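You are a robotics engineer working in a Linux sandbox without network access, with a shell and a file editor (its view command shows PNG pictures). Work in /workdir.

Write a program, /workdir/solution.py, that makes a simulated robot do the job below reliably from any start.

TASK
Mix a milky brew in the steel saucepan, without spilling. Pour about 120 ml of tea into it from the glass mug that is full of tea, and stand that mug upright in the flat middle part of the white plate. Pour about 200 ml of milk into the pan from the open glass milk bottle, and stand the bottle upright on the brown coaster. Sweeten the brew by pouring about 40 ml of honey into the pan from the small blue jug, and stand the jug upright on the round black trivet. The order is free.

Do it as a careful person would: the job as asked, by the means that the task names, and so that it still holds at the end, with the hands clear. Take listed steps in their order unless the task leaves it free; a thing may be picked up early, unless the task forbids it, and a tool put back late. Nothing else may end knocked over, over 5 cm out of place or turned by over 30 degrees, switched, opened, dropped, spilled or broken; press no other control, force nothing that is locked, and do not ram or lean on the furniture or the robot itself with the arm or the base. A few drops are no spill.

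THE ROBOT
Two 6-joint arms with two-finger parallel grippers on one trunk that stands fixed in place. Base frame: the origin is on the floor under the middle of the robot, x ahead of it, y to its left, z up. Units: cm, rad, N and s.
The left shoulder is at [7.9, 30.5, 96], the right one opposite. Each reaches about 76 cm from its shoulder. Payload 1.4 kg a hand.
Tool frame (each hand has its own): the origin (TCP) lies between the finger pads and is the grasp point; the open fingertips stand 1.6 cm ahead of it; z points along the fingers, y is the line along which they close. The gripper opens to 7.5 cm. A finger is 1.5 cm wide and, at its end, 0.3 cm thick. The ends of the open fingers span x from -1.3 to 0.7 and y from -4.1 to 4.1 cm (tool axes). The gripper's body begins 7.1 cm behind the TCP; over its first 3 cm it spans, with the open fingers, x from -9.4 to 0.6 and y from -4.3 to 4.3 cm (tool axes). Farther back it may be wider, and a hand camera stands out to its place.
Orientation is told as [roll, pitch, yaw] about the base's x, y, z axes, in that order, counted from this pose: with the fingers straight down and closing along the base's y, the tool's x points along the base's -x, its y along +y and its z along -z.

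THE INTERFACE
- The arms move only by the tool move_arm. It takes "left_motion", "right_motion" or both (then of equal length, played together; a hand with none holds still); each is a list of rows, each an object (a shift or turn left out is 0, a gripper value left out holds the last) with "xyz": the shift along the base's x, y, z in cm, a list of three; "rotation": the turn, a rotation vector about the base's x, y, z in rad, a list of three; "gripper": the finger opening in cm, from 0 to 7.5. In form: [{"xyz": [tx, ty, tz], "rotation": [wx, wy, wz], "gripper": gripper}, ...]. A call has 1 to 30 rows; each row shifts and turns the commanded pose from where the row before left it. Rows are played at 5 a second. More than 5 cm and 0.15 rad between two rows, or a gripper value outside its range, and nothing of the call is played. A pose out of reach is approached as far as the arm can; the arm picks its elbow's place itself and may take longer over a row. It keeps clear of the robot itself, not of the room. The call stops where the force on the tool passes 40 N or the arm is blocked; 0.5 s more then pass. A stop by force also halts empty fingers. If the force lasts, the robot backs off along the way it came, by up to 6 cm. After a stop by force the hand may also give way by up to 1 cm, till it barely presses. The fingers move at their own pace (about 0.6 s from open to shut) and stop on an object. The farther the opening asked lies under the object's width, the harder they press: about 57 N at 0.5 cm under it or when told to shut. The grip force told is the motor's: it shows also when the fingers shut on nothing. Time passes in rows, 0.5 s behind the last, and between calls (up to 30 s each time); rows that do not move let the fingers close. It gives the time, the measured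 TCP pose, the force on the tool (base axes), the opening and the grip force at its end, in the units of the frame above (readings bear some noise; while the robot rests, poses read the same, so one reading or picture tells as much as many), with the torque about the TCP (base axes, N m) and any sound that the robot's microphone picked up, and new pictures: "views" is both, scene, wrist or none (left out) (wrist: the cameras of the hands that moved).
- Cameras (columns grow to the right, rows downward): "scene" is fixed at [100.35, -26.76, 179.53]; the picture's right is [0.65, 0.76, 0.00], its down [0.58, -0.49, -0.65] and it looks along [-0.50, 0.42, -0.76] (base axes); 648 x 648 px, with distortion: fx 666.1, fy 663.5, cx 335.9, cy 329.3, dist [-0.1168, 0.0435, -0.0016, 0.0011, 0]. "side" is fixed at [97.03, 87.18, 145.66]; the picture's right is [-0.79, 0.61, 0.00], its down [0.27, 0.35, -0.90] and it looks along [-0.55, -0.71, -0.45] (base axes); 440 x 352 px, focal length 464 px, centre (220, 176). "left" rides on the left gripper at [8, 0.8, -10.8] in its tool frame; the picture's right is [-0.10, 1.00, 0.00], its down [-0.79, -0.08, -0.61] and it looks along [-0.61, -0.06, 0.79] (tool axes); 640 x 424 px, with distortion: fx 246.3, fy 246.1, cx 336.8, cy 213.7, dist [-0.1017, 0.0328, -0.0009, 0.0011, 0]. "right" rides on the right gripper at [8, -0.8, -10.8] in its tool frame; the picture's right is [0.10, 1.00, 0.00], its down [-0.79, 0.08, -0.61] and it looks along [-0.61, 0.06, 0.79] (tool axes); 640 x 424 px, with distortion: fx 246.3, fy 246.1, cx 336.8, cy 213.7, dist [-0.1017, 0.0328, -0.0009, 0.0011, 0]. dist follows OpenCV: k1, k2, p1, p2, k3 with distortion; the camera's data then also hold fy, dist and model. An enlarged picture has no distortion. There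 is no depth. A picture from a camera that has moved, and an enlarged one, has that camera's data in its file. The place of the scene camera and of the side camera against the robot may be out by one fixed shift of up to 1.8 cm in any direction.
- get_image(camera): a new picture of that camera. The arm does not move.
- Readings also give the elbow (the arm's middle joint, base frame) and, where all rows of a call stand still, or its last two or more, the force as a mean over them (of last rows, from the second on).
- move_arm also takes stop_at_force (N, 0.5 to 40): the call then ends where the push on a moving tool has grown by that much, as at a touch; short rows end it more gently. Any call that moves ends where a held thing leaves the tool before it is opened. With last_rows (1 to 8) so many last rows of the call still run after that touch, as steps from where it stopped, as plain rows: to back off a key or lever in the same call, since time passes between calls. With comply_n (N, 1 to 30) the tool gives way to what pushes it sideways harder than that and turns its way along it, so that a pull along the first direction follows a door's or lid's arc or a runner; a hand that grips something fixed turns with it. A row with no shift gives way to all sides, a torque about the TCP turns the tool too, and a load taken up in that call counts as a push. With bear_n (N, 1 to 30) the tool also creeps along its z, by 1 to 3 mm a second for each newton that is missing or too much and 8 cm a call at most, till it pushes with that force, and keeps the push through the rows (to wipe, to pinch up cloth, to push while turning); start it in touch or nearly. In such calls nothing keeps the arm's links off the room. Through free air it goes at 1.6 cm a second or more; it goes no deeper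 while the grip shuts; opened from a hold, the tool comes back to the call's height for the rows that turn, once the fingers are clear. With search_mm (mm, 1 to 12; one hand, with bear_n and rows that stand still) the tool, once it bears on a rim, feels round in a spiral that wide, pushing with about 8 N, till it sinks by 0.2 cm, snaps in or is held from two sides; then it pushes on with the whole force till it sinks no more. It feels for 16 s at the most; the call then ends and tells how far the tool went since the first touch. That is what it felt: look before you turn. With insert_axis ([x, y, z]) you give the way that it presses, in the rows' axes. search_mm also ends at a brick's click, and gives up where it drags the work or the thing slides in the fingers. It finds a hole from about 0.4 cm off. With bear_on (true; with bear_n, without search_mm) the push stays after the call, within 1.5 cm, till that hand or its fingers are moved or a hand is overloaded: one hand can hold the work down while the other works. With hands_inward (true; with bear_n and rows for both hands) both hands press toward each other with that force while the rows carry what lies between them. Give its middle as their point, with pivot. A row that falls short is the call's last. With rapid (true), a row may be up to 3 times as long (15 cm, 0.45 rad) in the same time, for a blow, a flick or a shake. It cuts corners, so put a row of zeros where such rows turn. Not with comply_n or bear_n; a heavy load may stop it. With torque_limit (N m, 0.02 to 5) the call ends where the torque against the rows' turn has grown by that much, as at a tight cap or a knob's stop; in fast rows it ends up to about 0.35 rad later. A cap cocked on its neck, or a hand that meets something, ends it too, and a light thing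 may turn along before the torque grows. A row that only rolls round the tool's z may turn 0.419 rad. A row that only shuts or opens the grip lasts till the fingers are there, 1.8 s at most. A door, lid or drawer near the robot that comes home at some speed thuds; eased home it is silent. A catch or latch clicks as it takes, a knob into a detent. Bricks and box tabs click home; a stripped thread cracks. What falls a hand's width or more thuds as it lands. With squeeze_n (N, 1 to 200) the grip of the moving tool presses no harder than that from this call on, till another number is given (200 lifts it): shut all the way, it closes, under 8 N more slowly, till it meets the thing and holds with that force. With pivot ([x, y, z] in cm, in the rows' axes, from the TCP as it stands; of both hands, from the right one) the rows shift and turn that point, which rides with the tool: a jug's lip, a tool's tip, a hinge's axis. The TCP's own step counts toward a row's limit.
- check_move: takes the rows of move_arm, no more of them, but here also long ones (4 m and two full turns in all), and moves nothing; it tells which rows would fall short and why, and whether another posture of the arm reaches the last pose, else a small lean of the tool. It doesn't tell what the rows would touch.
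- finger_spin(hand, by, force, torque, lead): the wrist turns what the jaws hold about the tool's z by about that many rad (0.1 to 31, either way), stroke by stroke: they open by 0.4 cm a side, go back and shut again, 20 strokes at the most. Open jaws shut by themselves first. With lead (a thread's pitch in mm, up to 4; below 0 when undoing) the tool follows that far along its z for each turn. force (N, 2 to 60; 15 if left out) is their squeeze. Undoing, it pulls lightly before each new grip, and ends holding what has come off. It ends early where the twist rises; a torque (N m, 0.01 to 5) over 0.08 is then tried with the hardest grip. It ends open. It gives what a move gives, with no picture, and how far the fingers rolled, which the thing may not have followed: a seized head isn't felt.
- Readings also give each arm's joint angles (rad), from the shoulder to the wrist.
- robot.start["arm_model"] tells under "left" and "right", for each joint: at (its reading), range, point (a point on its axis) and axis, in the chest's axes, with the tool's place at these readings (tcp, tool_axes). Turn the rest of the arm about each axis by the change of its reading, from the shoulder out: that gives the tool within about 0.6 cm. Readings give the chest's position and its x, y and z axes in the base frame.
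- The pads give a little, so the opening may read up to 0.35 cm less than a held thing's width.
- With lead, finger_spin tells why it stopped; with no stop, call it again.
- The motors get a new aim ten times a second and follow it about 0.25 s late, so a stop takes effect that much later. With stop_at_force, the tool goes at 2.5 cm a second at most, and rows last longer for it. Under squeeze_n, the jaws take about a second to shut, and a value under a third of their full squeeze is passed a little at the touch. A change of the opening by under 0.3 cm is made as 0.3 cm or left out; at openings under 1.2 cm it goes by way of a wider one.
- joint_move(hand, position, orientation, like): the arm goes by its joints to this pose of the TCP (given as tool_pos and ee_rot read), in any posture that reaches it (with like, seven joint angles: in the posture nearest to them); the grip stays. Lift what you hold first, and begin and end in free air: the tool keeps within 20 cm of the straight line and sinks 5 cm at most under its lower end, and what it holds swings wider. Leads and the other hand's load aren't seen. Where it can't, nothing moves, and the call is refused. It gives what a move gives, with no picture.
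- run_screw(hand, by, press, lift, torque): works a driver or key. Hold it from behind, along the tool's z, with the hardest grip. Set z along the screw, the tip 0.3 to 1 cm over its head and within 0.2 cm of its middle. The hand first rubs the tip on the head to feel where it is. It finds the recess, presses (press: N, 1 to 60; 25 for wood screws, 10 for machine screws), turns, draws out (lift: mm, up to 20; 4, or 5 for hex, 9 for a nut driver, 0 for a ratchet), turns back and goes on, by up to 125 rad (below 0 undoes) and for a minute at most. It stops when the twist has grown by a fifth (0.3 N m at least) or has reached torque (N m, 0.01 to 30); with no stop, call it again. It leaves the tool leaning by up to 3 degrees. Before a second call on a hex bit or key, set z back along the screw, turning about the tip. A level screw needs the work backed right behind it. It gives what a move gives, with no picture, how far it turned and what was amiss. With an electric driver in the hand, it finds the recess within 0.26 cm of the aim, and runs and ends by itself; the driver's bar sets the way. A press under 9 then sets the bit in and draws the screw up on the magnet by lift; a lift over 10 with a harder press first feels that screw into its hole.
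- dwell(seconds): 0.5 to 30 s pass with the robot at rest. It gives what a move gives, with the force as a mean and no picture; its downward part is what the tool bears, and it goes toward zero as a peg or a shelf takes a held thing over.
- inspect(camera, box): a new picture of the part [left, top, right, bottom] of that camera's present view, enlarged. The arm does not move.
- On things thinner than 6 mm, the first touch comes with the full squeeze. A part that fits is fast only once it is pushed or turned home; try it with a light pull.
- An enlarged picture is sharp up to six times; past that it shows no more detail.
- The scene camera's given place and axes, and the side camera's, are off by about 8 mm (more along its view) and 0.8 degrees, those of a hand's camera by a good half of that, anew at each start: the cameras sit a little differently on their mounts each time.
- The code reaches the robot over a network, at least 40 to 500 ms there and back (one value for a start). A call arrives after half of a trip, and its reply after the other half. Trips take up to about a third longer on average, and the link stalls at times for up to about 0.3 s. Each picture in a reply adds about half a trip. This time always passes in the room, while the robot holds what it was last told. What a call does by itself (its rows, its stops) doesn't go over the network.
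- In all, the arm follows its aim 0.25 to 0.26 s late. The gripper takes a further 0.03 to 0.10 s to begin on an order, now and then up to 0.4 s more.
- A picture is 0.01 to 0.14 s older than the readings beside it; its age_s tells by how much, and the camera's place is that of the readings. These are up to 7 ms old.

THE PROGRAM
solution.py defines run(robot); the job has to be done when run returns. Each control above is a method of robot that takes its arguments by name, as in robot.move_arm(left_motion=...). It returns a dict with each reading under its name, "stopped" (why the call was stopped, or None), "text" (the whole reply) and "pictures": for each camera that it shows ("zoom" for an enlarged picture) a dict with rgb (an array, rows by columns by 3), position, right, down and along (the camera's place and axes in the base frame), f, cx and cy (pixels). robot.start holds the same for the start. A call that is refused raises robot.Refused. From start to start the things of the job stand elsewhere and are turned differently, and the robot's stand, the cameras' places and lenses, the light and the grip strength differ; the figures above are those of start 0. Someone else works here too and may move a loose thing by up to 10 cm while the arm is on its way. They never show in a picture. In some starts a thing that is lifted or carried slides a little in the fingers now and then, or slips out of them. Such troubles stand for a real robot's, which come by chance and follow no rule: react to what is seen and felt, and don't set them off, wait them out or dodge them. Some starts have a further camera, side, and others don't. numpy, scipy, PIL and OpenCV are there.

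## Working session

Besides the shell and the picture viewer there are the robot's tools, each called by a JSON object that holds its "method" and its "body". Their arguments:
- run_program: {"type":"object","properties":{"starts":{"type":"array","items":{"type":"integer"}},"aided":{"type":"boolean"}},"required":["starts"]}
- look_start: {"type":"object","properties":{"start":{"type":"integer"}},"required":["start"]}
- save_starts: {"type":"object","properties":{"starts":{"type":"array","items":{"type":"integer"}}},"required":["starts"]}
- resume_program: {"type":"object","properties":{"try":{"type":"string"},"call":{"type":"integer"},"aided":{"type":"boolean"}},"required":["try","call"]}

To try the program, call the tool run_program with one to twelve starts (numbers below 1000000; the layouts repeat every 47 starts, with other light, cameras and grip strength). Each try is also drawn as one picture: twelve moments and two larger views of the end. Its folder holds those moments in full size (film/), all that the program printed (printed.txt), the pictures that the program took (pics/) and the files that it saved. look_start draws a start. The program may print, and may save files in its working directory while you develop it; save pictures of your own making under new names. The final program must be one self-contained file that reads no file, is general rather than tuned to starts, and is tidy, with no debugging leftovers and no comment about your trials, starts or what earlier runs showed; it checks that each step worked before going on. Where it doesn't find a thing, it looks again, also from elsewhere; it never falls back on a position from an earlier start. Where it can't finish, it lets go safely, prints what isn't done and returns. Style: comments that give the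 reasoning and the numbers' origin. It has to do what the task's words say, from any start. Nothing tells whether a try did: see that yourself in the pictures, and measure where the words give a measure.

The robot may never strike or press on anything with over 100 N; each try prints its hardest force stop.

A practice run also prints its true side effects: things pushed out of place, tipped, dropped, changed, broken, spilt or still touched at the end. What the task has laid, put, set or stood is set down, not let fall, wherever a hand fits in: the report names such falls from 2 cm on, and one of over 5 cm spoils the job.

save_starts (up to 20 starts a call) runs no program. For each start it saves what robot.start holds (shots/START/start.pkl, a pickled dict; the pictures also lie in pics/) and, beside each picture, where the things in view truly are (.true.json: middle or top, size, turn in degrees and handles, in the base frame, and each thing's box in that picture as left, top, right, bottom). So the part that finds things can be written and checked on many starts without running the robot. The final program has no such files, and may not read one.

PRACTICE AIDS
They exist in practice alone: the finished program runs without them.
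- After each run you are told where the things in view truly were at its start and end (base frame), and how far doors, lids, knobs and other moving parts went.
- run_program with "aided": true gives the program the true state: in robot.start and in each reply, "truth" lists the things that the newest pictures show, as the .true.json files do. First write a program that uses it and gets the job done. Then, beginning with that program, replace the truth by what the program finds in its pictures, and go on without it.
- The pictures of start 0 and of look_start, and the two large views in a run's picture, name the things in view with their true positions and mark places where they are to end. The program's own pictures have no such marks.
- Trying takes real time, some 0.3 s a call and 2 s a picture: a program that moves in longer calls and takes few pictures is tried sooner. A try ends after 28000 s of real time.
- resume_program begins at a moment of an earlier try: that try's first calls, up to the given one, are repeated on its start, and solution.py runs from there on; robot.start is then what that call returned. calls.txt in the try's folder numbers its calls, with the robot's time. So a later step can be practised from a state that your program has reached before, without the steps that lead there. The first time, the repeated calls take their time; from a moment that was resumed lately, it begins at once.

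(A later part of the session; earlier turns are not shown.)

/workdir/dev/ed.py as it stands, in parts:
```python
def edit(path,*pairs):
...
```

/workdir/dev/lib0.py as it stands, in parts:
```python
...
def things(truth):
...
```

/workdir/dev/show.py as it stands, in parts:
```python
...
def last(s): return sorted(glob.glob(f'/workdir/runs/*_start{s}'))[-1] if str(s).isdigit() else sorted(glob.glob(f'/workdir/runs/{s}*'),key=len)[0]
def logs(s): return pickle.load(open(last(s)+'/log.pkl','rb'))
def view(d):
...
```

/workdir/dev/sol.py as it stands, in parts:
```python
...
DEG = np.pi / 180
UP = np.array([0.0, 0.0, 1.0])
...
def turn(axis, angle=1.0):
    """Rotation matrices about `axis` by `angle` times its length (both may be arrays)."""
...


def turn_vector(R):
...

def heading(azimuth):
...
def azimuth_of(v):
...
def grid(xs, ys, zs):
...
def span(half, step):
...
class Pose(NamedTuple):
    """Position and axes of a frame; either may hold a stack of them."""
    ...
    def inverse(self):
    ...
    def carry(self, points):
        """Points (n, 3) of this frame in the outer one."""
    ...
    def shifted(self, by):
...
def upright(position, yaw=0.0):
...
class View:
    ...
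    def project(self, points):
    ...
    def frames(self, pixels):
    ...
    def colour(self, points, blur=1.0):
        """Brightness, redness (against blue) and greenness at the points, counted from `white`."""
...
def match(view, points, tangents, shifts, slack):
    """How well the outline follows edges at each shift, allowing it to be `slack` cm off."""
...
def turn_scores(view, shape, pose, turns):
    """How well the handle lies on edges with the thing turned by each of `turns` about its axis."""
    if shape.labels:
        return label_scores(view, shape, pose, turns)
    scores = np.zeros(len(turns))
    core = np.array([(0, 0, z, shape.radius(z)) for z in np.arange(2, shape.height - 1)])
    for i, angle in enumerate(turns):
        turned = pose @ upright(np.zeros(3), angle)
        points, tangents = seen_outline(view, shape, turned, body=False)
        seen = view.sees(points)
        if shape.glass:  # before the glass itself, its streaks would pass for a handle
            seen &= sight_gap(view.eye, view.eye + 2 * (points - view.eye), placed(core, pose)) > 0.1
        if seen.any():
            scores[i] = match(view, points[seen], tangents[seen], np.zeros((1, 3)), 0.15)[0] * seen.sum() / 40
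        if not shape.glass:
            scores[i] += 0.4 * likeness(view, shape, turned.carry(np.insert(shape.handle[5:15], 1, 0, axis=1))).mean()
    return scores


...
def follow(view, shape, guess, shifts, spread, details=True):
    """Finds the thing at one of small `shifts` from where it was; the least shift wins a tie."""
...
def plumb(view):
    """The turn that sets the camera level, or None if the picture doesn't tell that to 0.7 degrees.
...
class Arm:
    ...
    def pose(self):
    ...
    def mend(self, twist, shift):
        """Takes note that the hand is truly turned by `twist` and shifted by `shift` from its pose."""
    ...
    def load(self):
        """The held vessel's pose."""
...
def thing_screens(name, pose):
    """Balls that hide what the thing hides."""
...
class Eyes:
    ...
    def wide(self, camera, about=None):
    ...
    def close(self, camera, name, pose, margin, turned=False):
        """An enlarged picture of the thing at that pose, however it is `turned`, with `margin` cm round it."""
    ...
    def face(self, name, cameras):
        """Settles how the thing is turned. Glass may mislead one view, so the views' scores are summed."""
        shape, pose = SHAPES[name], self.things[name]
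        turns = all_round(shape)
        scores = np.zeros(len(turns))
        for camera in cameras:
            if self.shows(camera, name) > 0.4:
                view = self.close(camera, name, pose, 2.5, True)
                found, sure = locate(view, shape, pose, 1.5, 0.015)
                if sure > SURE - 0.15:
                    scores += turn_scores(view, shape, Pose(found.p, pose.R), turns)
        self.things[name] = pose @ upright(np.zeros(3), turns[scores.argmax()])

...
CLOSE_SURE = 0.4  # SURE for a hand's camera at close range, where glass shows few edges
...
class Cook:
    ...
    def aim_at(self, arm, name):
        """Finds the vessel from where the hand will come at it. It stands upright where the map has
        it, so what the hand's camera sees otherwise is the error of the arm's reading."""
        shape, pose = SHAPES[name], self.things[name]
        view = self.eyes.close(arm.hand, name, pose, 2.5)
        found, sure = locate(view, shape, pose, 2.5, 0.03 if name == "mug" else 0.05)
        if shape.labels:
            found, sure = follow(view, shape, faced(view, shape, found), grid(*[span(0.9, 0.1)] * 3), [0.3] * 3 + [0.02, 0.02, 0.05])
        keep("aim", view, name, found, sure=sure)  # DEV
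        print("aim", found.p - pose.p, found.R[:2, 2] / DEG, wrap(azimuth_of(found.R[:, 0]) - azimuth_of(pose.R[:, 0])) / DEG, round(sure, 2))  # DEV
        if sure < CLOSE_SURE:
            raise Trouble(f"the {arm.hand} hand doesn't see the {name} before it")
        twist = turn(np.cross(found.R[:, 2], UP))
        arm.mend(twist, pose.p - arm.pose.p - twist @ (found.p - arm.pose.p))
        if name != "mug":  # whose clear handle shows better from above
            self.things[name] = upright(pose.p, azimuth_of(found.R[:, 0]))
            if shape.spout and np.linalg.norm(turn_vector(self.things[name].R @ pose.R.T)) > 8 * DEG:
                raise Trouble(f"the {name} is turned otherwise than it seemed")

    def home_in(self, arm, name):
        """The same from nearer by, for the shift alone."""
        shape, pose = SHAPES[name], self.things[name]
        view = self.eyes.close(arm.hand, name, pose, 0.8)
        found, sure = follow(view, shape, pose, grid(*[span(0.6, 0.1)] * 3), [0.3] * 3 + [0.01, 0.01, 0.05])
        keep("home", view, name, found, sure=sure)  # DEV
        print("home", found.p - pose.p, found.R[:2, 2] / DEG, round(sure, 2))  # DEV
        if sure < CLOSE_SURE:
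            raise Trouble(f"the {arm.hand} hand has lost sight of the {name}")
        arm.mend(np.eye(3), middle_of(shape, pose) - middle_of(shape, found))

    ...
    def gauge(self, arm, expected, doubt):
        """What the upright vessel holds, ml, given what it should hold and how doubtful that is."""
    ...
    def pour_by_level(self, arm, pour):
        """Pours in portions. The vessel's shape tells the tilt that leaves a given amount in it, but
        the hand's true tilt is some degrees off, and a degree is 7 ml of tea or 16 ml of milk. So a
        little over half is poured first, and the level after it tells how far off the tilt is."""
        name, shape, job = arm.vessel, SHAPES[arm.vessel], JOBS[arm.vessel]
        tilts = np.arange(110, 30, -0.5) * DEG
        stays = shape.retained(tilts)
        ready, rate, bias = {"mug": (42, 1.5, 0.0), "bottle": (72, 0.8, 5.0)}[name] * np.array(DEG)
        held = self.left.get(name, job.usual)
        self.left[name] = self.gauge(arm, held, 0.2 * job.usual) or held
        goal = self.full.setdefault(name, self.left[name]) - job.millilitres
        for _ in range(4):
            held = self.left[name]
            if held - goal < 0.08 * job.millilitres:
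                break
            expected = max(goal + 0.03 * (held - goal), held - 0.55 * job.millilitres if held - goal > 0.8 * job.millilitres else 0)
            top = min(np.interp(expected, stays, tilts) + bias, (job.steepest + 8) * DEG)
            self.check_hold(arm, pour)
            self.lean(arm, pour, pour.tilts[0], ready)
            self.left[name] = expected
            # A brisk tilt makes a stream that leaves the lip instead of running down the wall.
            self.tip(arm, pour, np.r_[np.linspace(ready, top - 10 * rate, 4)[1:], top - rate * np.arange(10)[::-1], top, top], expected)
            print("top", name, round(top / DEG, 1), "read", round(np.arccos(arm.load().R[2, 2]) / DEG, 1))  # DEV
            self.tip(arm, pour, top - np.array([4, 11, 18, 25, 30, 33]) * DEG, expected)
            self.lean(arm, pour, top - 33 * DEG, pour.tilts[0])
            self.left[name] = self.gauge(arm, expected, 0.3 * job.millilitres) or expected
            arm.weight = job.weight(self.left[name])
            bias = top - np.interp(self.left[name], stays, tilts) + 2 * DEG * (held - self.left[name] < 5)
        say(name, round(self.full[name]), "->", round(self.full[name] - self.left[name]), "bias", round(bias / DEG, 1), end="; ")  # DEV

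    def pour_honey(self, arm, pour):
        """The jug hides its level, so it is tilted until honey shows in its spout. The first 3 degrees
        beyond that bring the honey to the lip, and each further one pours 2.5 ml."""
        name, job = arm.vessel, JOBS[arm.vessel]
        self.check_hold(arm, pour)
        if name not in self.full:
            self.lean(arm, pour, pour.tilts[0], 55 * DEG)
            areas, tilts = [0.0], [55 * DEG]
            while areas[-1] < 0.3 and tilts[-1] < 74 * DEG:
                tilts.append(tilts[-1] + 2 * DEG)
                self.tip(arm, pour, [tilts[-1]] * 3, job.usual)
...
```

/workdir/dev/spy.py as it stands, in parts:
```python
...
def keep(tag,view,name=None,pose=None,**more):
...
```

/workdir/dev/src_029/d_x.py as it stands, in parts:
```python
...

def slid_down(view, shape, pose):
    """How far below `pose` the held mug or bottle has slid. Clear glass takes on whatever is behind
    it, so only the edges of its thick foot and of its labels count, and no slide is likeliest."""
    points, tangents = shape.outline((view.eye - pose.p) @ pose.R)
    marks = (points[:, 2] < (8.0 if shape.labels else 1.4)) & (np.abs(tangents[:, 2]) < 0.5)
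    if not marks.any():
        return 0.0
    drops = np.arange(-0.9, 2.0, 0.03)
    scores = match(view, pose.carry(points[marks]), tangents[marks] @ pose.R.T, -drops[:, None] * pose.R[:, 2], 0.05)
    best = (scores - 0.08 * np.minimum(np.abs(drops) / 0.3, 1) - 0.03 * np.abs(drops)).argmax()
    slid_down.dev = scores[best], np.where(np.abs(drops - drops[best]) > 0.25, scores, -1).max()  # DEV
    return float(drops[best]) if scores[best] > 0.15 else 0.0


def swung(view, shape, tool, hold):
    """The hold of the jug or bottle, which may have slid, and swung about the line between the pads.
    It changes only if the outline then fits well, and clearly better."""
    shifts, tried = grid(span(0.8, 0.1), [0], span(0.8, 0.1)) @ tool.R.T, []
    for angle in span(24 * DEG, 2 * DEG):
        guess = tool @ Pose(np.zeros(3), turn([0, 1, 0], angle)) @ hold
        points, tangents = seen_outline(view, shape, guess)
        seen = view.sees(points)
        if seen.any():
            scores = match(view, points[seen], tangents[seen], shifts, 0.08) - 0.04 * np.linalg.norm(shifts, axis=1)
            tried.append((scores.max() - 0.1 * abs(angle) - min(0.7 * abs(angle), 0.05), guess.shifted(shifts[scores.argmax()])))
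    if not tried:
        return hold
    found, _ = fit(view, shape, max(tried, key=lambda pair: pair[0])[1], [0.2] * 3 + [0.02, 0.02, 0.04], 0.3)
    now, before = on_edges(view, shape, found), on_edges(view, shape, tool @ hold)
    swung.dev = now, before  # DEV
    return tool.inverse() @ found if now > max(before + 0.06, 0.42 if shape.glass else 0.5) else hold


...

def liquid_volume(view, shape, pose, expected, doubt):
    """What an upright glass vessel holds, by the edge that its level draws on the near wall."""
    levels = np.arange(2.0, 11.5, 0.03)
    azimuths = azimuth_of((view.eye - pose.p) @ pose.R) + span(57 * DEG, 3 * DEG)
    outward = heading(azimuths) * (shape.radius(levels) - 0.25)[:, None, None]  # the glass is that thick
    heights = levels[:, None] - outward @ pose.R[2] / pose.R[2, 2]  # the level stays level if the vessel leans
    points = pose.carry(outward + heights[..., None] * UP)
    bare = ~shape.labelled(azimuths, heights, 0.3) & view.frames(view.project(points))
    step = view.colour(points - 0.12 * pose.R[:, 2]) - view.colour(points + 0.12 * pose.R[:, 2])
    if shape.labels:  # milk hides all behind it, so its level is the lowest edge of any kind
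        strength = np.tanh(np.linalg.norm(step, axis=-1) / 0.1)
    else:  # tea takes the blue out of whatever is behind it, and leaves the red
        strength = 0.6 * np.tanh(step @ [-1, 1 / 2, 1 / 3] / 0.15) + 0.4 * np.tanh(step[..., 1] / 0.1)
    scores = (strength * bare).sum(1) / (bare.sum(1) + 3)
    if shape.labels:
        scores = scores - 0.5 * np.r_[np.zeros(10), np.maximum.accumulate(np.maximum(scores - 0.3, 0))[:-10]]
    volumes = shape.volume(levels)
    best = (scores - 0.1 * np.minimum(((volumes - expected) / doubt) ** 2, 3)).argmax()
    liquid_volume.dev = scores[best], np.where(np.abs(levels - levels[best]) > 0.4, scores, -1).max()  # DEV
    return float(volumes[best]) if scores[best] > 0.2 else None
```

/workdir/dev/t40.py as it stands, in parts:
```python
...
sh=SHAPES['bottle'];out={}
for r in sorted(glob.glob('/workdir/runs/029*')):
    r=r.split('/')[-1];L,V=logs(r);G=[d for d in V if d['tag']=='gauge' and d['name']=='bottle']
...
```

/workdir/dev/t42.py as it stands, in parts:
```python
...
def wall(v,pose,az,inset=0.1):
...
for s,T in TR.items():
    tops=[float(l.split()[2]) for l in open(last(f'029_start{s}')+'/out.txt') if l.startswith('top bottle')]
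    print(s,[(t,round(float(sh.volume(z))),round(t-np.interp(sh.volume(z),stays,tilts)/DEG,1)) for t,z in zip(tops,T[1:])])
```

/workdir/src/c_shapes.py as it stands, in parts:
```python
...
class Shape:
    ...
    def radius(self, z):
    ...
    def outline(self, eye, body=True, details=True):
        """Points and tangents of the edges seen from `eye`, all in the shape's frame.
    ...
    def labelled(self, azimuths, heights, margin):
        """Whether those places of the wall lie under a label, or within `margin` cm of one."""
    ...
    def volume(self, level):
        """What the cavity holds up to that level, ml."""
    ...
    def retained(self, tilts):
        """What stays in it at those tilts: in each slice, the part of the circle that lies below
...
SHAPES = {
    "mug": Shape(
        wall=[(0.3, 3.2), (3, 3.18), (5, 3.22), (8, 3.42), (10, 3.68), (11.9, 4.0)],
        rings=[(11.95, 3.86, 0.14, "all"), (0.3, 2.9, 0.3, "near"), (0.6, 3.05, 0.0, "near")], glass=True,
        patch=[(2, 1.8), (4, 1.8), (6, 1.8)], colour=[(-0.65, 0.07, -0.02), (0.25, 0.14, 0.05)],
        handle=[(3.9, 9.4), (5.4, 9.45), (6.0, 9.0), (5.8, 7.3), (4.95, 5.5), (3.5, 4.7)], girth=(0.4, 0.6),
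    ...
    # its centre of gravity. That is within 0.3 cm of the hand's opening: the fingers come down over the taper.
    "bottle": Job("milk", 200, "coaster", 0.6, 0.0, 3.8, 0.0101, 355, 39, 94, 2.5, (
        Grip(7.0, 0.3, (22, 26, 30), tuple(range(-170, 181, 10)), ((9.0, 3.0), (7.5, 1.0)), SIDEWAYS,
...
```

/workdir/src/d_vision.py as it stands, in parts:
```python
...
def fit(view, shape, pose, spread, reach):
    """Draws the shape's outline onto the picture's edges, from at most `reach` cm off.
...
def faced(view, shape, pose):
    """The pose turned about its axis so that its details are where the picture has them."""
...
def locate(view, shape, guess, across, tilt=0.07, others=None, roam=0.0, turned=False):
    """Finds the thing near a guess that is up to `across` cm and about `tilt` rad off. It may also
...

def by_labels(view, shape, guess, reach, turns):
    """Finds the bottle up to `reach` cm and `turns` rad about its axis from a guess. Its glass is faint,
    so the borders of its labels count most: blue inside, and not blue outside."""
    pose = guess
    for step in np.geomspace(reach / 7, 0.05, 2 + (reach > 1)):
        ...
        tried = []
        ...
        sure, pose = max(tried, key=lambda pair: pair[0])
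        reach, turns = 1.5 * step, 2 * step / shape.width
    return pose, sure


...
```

```bash
cd /workdir/dev; export OMP_NUM_THREADS=1 OPENBLAS_NUM_THREADS=1; PYTHONPATH=. python3 - <<'EOF'
from ed import edit
edit('d_x.py',
('def slid_down(view','def swung(view','''def slid_down(view, shape, pose):
    """How far below `pose` the held mug has slid. Clear glass takes on whatever is behind it,
    so only the edges of its thick foot count, and no slide is likeliest."""
    points, tangents = shape.outline((view.eye - pose.p) @ pose.R)
    foot = (points[:, 2] < 1.4) & (np.abs(tangents[:, 2]) < 0.5)
    if not foot.any():
        return 0.0
    drops = np.arange(-0.9, 2.0, 0.03)
    scores = match(view, pose.carry(points[foot]), tangents[foot] @ pose.R.T, -drops[:, None] * pose.R[:, 2], 0.05)
    best = (scores - 0.08 * np.minimum(np.abs(drops) / 0.3, 1) - 0.03 * np.abs(drops)).argmax()
    slid_down.dev = scores[best], np.where(np.abs(drops - drops[best]) > 0.25, scores, -1).max()  # DEV
    return float(drops[best]) if scores[best] > 0.15 else 0.0


'''),
('The hold of the jug or bottle, which','The hold of the jug, which'),
('0.42 if shape.glass else 0.5','0.5'),
('def liquid_volume(',None,'''def liquid_volume(view, shape, pose, expected, doubt):
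    """What an upright glass vessel holds, by the edge that its level draws on the near wall."""
    levels = np.arange(1.5, 11.8, 0.03)
    azimuths = azimuth_of((view.eye - pose.p) @ pose.R) + span(57 * DEG, 3 * DEG)
    outward = heading(azimuths) * (shape.radius(levels) - 0.22)[:, None, None]  # the glass is about that thick
    heights = levels[:, None] - outward @ pose.R[2] / pose.R[2, 2]  # the level stays level if the vessel leans
    points = pose.carry(outward + heights[..., None] * UP)
    bare = ~shape.labelled(azimuths, heights, 0.3) & view.frames(view.project(points))
    step = view.colour(points - 0.12 * pose.R[:, 2]) - view.colour(points + 0.12 * pose.R[:, 2])
    if shape.labels:
        # Milk hides all behind it, so in each column its level is the lowest edge. Above 7.5 cm the
        # hand's shadow has edges too; there it is enough that the milk is smooth just below.
        edge = np.tanh((step ** 2).sum(-1) / 0.1 ** 2) * bare
        below = np.maximum(np.maximum.accumulate(edge * (levels < 7.5)[:, None]), 0.7 * edge)
        strength = edge - np.vstack([0 * below[:10], below[:-10]])
    else:  # tea takes the blue out of whatever is behind it, and leaves the red
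        strength = 0.6 * np.tanh(step @ [-1, 1 / 2, 1 / 3] / 0.15) + 0.4 * np.tanh(step[..., 1] / 0.1)
    scores, volumes = (strength * bare).sum(1) / (bare.sum(1) + 3), shape.volume(levels)
    best = (scores - (0.05 if shape.labels else 0.1) * np.minimum(((volumes - expected) / doubt) ** 2, 3)).argmax()
    liquid_volume.dev = scores[best], np.where(np.abs(levels - levels[best]) > 0.4, scores, -1).max()  # DEV
    return float(volumes[best]) if scores[best] > 0.2 else None


'''))
EOF
./build.sh spy.py p11.py
cat > t43.py <<'EOF'
from show import *
sh=SHAPES['bottle'];D=pickle.load(open('/tmp/t41.pkl','rb'))
TR={1:[10.33,2.36],12:[10.25,4.19],14:[10.46,6.56,4.34],15:[10.3,4.55],16:[10.3,5.24,3.7],20:[10.25,3.35],21:[10.46,5.63,4.6],22:[10.49,5.3,4.04],23:[10.52,6.26,4.6],24:[10.19,3.29,1,1,1],27:[10.55,6.56,4.6],8:[10.55,4.04,1.73]}
for s,T in TR.items():
    print(s,*[f"{sh.volume(z):.0f}:{liquid_volume(view(d),sh,Pose(*d['pose']),337 if k==0 else 200,30 if k==0 else 60) or -1:.0f} {np.round(liquid_volume.dev,2)}" for k,(z,d) in enumerate(zip(T,D[f'029_start{s}']))])
EOF
python3 t43.py
```

```text
1 336:333 [0.57 0.54] 60:59 [0.52 0.2 ]
12 334:333 [0.64 0.2 ] 125:126 [0.74 0.11]
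14 340:338 [0.35 0.37] 208:207 [0.43 0.2 ] 130:130 [0.72 0.03]
15 336:334 [0.71 0.25] 137:137 [0.75 0.01]
16 336:335 [0.43 0.23] 162:163 [0.47 0.1 ] 108:104 [0.46 0.1 ]
20 334:334 [0.55 0.41] 95:92 [0.77 0.09]
21 340:232 [0.49 0.14] 176:174 [0.74 0.13] 139:139 [0.73 0.17]
22 341:340 [0.27 0.17] 164:163 [0.75 0.02] 119:118 [0.72 0.02]
23 342:341 [0.5  0.15] 198:193 [0.42 0.1 ] 139:139 [0.77 0.05]
24 332:329 [0.67 0.38] 93:91 [0.73 0.22] 13:31 [0.75 0.17] 13:30 [0.55 0.19] 13:30 [0.33 0.13]
27 343:342 [0.69 0.38] 208:206 [0.47 0.25] 139:137 [0.73 0.19]
8 343:341 [0.71 0.21] 119:119 [0.74 0.06] 38:37 [0.64 0.13]
```

```bash
cd /workdir/dev; export OMP_NUM_THREADS=1 OPENBLAS_NUM_THREADS=1; PYTHONPATH=. python3 - <<'EOF'
from ed import edit
edit('d_x.py',("(0.05 if shape.labels else 0.1) * np.minimum(((volumes - expected) / doubt) ** 2, 3)","0.05 * np.minimum(((volumes - expected) / doubt) ** 2, 8)"))
edit('d_vision.py',
('''def by_labels(view, shape, guess, reach, turns):
    """Finds the bottle up to `reach` cm and `turns` rad about its axis from a guess. Its glass is faint,
    so the borders of its labels count most: blue inside, and not blue outside."""''','''def by_labels(view, shape, guess, reach, turns, tilt):
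    """Finds the bottle up to `reach` cm, `turns` rad about its axis and about `tilt` rad from a guess.
    Its glass is faint, so the borders of its labels count most: blue inside, and not blue outside."""'''),
('''        reach, turns = 1.5 * step, 2 * step / shape.width
    return pose, sure''','''        pose, _ = fit(view, shape, pose, [0.3] * 3 + [tilt, tilt, 0.05], 0.25 + step)
        reach, turns = 1.5 * step, 2 * step / shape.width
    return pose, sure - 0.2  # so that it compares with judge's verdict'''))
EOF
./build.sh spy.py p11.py
cat > t44.py <<'EOF'
from show import *
from t36 import plumb as pl
import time
sh=SHAPES['bottle']
for r in sorted(glob.glob('/workdir/runs/029*'))+sorted(glob.glob('/workdir/runs/028*')):
    r=r.split('/')[-1];L,V=logs(r);lines=[l for l in open(last(r)+'/out.txt') if l.startswith('aim ')]
    for d,l in zip([d for d in V if d['tag']=='aim'],lines):
        v=view(d);p=Pose(*d['pose']);off=np.array(l[l.index('[')+1:l.index(']')].split(),float)
        g=upright(p.p-off,azimuth_of(p.R[:,0]));H=turn(UP,azimuth_of(v.camera.R[:,2]))
        if d['name']!='bottle':
            if d['name']=='mug' and r[:3]=='029': print(r,'absent',round(by_labels(v,sh,g,2.0,15*DEG,0.04)[1],2))
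            continue
        own=copy.copy(v);own.screens=np.vstack([v.screens,thing_screens('bottle',p)]);x,_,_,sd=pl(own);t0=time.time()
        f,_=locate(v,sh,g,2.5,0.005);f=faced(v,sh,f);q,s=by_labels(v,sh,f,2.0,15*DEG,0.04)
        print(r,round(s,2),'pos',(q.p-g.p)@H,'tilt',q.R[:,2]@H[:,:2]/DEG,'plumb',turn(x)[:,2]@H[:,:2]/DEG,round(sd/DEG,1),'old',p.R[:,2]@H[:,:2]/DEG,round(time.time()-t0,1),flush=True)
EOF
python3 t44.py
```

```text
029_start1 0.84 pos [-1.25  0.29  0.31] tilt [-0.62 -0.5 ] plumb [-0.68 -0.5 ] 0.2 old [ 0.44 -0.48] 0.5
029_start1 absent 0.25
029_start12 0.85 pos [ 0.3  -0.32 -0.3 ] tilt [1.6  0.57] plumb [0.22 0.49] 0.3 old [2.58 0.65] 0.5
029_start12 absent 0.2
029_start14 0.98 pos [-1.07 -0.3  -0.15] tilt [ 1.53 -1.51] plumb [ 1.74 -1.37] 0.0 old [-2.42 -0.03] 0.5
029_start15 0.88 pos [0.16 1.07 0.07] tilt [ 0.95 -1.67] plumb [-0.15 -1.17] 0.2 old [ 2.12 -1.65] 0.5
029_start15 0.99 pos [ 0.5   0.7  -0.35] tilt [ 1.36 -0.38] plumb [ 0.65 -0.37] 0.2 old [ 2.32 -0.36] 0.5
029_start16 0.89 pos [-0.26  0.3  -0.16] tilt [ 1.44 -0.28] plumb [-0.23 -0.28] 0.6 old [ 2.39 -0.29] 0.5
029_start16 absent 0.24
029_start20 0.84 pos [-0.72 -0.76  0.06] tilt [ 1.35 -0.64] plumb [-0.37 -0.65] 1.5 old [ 2.35 -0.56] 0.5
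029_start21 0.96 pos [-1.18  1.35  0.09] tilt [ 1.11 -3.03] plumb [ 1.19 -3.06] 0.2 old [ 1.37 -0.36] 0.5
029_start21 absent 0.28
029_start22 0.83 pos [-0.26 -1.81  0.66] tilt [-0.88  0.71] plumb [-1.53  0.86] 1.2 old [0.22 0.7 ] 0.5
029_start23 0.89 pos [ 0.05  0.32 -0.41] tilt [ 0.75 -0.29] plumb [ 0.32 -0.17] 0.1 old [ 1.67 -0.29] 0.5
029_start24 0.78 pos [ 0.34  0.24 -1.09] tilt [3.44 0.68] plumb [1.68 0.61] 0.1 old [3.94 0.68] 0.5
029_start27 0.82 pos [-1.19  0.91  0.34] tilt [ 1.03 -1.35] plumb [-2.56 -1.86] 0.2 old [-5.28 -2.76] 0.5
029_start8 0.84 pos [-0.05 -0.62 -0.4 ] tilt [1.78 0.86] plumb [0.98 0.66] 0.2 old [2.68 0.88] 0.5
029_start8 0.87 pos [ 0.05 -0.81 -0.29] tilt [2.23 1.61] plumb [0.96 1.51] 0.4 old [3.08 1.64] 0.5
029_start8 absent 0.07
028_start1 0.88 pos [ 1.39 -1.79  0.34] tilt [-2.68 -1.45] plumb [-3.24 -1.33] 0.1 old [-1.77 -1.54] 0.5
028_start1 0.93 pos [-0.67  0.54  0.05] tilt [-0.93  0.25] plumb [-1.07  0.17] 0.2 old [0.06 0.3 ] 0.5
028_start12 0.81 pos [ 1.29 -0.85  0.36] tilt [-2.2   1.05] plumb [-3.5   1.41] 0.1 old [0.05 2.15] 0.5
028_start12 0.91 pos [ 0.32 -0.26 -0.12] tilt [0.89 0.62] plumb [-0.15  0.32] 0.1 old [1.92 0.12] 0.5
028_start14 0.85 pos [ 1.35 -0.15 -0.13] tilt [ 1.13 -3.1 ] plumb [-2.92 -3.16] 0.1 old [-1.62 -3.15] 0.5
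028_start14 0.9 pos [-1.37 -2.4   0.52] tilt [-3.02  1.58] plumb [-3.84  1.59] 0.2 old [-0.43  0.6 ] 0.5
028_start14 0.96 pos [-1.51  0.82  0.56] tilt [-0.55  0.5 ] plumb [-1.46  0.53] 0.1 old [-0.57  0.25] 0.5
028_start15 0.88 pos [-0.4   0.38  0.62] tilt [-0.74 -1.16] plumb [-1.23 -0.74] 0.2 old [ 0.85 -1.12] 0.5
028_start15 0.98 pos [ 0.26  0.48 -0.33] tilt [ 1.34 -0.32] plumb [ 0.61 -0.17] 0.2 old [ 2.29 -0.33] 0.5
028_start16 0.81 pos [1.26 0.55 0.59] tilt [-1.55 -0.08] plumb [-3.57 -0.06] 0.2 old [-0.57 -0.07] 0.5
028_start16 0.96 pos [-0.21  0.4   0.06] tilt [ 0.45 -0.61] plumb [-0.67 -0.34] 0.2 old [ 1.12 -0.66] 0.5
028_start16 0.92 pos [-0.38 -0.55  0.11] tilt [0.36 0.3 ] plumb [-0.43  0.06] 0.2 old [1.13 0.33] 0.5
028_start17 0.96 pos [ 0.7  -0.08  0.24] tilt [-0.89  2.8 ] plumb [-1.14  3.12] 0.2 old [0.32 2.83] 0.5
028_start17 0.95 pos [ 0.2  -1.65  0.68] tilt [1.29 3.36] plumb [0.15 3.53] 0.3 old [2.22 3.29] 0.5
028_start19 0.62 pos [ 2.08  0.45 -0.41] tilt [-0.93 -0.22] plumb [-0.49 -1.08] 0.2 old [ 0.31 -1.66] 0.5
028_start8 0.9 pos [ 1.09 -0.36 -0.75] tilt [0.74 0.95] plumb [-1.27  0.73] 0.4 old [1.54 0.89] 0.5
028_start8 0.9 pos [ 0.24 -0.22  0.42] tilt [-2.04 -0.09] plumb [-3.07 -0.37] 0.4 old [-6.25  0.15] 0.5
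```

```bash
cd /workdir/dev; export OMP_NUM_THREADS=1 OPENBLAS_NUM_THREADS=1; PYTHONPATH=. python3 - <<'EOF'
from ed import edit
edit('c_shapes.py',("3.8, 0.0101, 355, 39, 94","3.8, 0.0101, 337, 39, 94"))
edit('g_cook.py',
('''        shape, pose = SHAPES[name], self.things[name]
        view = self.eyes.close(arm.hand, name, pose, 2.5)
''','        keep("aim"','''        shape, pose, tilt = SHAPES[name], self.things[name], 0.05
        if shape.glass:  # its faint outline tells the lean poorly; the room behind it mostly does better
            twist, tilt = plumb(self.eyes.wide(arm.hand)), 0.03
            print("plumb", None if twist is None else turn_vector(twist) / DEG)  # DEV
            if twist is not None:
                arm.mend(twist, np.zeros(3))
                tilt = 0.005
        view = self.eyes.close(arm.hand, name, pose, 2.5)
        found, sure = locate(view, shape, pose, 2.5, 0.005 if shape.labels else tilt)
        if shape.labels:
            found, sure = by_labels(view, shape, faced(view, shape, found), 2.0, 15 * DEG, tilt)
'''),
('''        found, sure = follow(view, shape, pose, grid(*[span(0.6, 0.1)] * 3), [0.3] * 3 + [0.01, 0.01, 0.05])
''','''        if shape.labels:
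            found, sure = by_labels(view, shape, pose, 0.8, 6 * DEG, 0.005)
        else:
            found, sure = follow(view, shape, pose, grid(*[span(0.6, 0.1)] * 3), [0.3] * 3 + [0.01, 0.01, 0.05])
'''),
('''        if shape.glass:
            arm.hold = arm.hold.shifted(-slid''','''        if shape.labels:
            found, sure = by_labels(view, shape, arm.load(), 1.5, 10 * DEG, 0.025)
            arm.hold = arm.pose.inverse() @ found if sure > CLOSE_SURE else arm.hold
            print("hold", name, arm.hold.p - hold.p, turn_vector(arm.hold.R @ hold.R.T) / DEG, round(sure, 2), arm.opening)  # DEV
        elif shape.glass:
            arm.hold = arm.hold.shifted(-slid'''),
('"bottle": (72, 0.8, 5.0)','"bottle": (70, 0.8, 1.0)'),
('self.gauge(arm, held, 0.2 * job.usual)','self.gauge(arm, held, 0.1 * job.usual)'),
('self.gauge(arm, expected, 0.3 * job.millilitres)','self.gauge(arm, expected, 0.25 * job.millilitres)'),
('''The first 3 degrees
        beyond that bring the honey''','''The first degree
        beyond that brings the honey'''))
EOF
./build.sh spy.py p11.py; python3 - <<'EOF'
from sol import *
sh=SHAPES['bottle'];t=np.arange(60,96,2.)*DEG;print(np.c_[t/DEG,sh.retained(t)].round().astype(int).tolist())
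EOF
grep -n "no clear way" -B12 ../runs/029_start20/out.txt | cut -c1-170 | head -50
```

```text
[[60, 437], [62, 432], [64, 426], [66, 418], [68, 408], [70, 395], [72, 378], [74, 357], [76, 330], [78, 298], [80, 263], [82, 227], [84, 192], [86, 156], [88, 122], [90, 89], [92, 61], [94, 38]]
164-   #181 t=337.6 left n=6 [42.86  6.52 99.25] F [-4.9  4.3 -2.9] w 7.51 0.0 
165-home [-0.09  0.01 -0.18] [-0.32  0.16] 0.85
166-   #183 t=340.1 left n=4 [42.81  6.5  99.11] F [ 2.  -0.4  2.8] w 7.51 0.1 
167-   #184 t=342.0 left n=4 [42.81  6.52 99.09] F [-4.4  2.8 -0.1] w 5.98 52.3 
168-shut jug 5.98
169-hold jug [-0. -0.  0.] [0. 0. 0.] [0.57 0.56] 5.98
170-   #186 t=344.7 left n=5 [42.8   6.55 99.16] F [-1.9  2.1 -2.3] w 5.98 52.3 
171-   #187 t=347.7 left n=10 [ 40.95   9.57 102.14] F [ 6.1 -6.3 -0.6] w 5.98 52.0 
172-hold jug [-0. -0.  0.] [0. 0. 0.] [0.56 0.52] 5.98
173-hold jug [-0.02  0.02  0.08] [-0.13 -0.34  1.02] [0.58 0.51] 5.98
174-pour jug 2.11
175-travel (5.9, -0.4, 2.7) 1
176:Trouble: the left arm finds no clear way
177-hold jug [-0.02  0.02  0.08] [-0.13 -0.34  1.02] [0.59 0.58] 5.98
178-pour jug 2.11
179-travel (5.9, -0.4, 2.7) 1
180:Trouble: the left arm finds no clear way
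181-hold jug [-0.02  0.02  0.08] [-0.13 -0.34  1.02] [0.59 0.58] 5.98
182-pour jug 2.11
183-travel (5.9, -0.4, 2.7) 1
184:Trouble: the left arm finds no clear way
```

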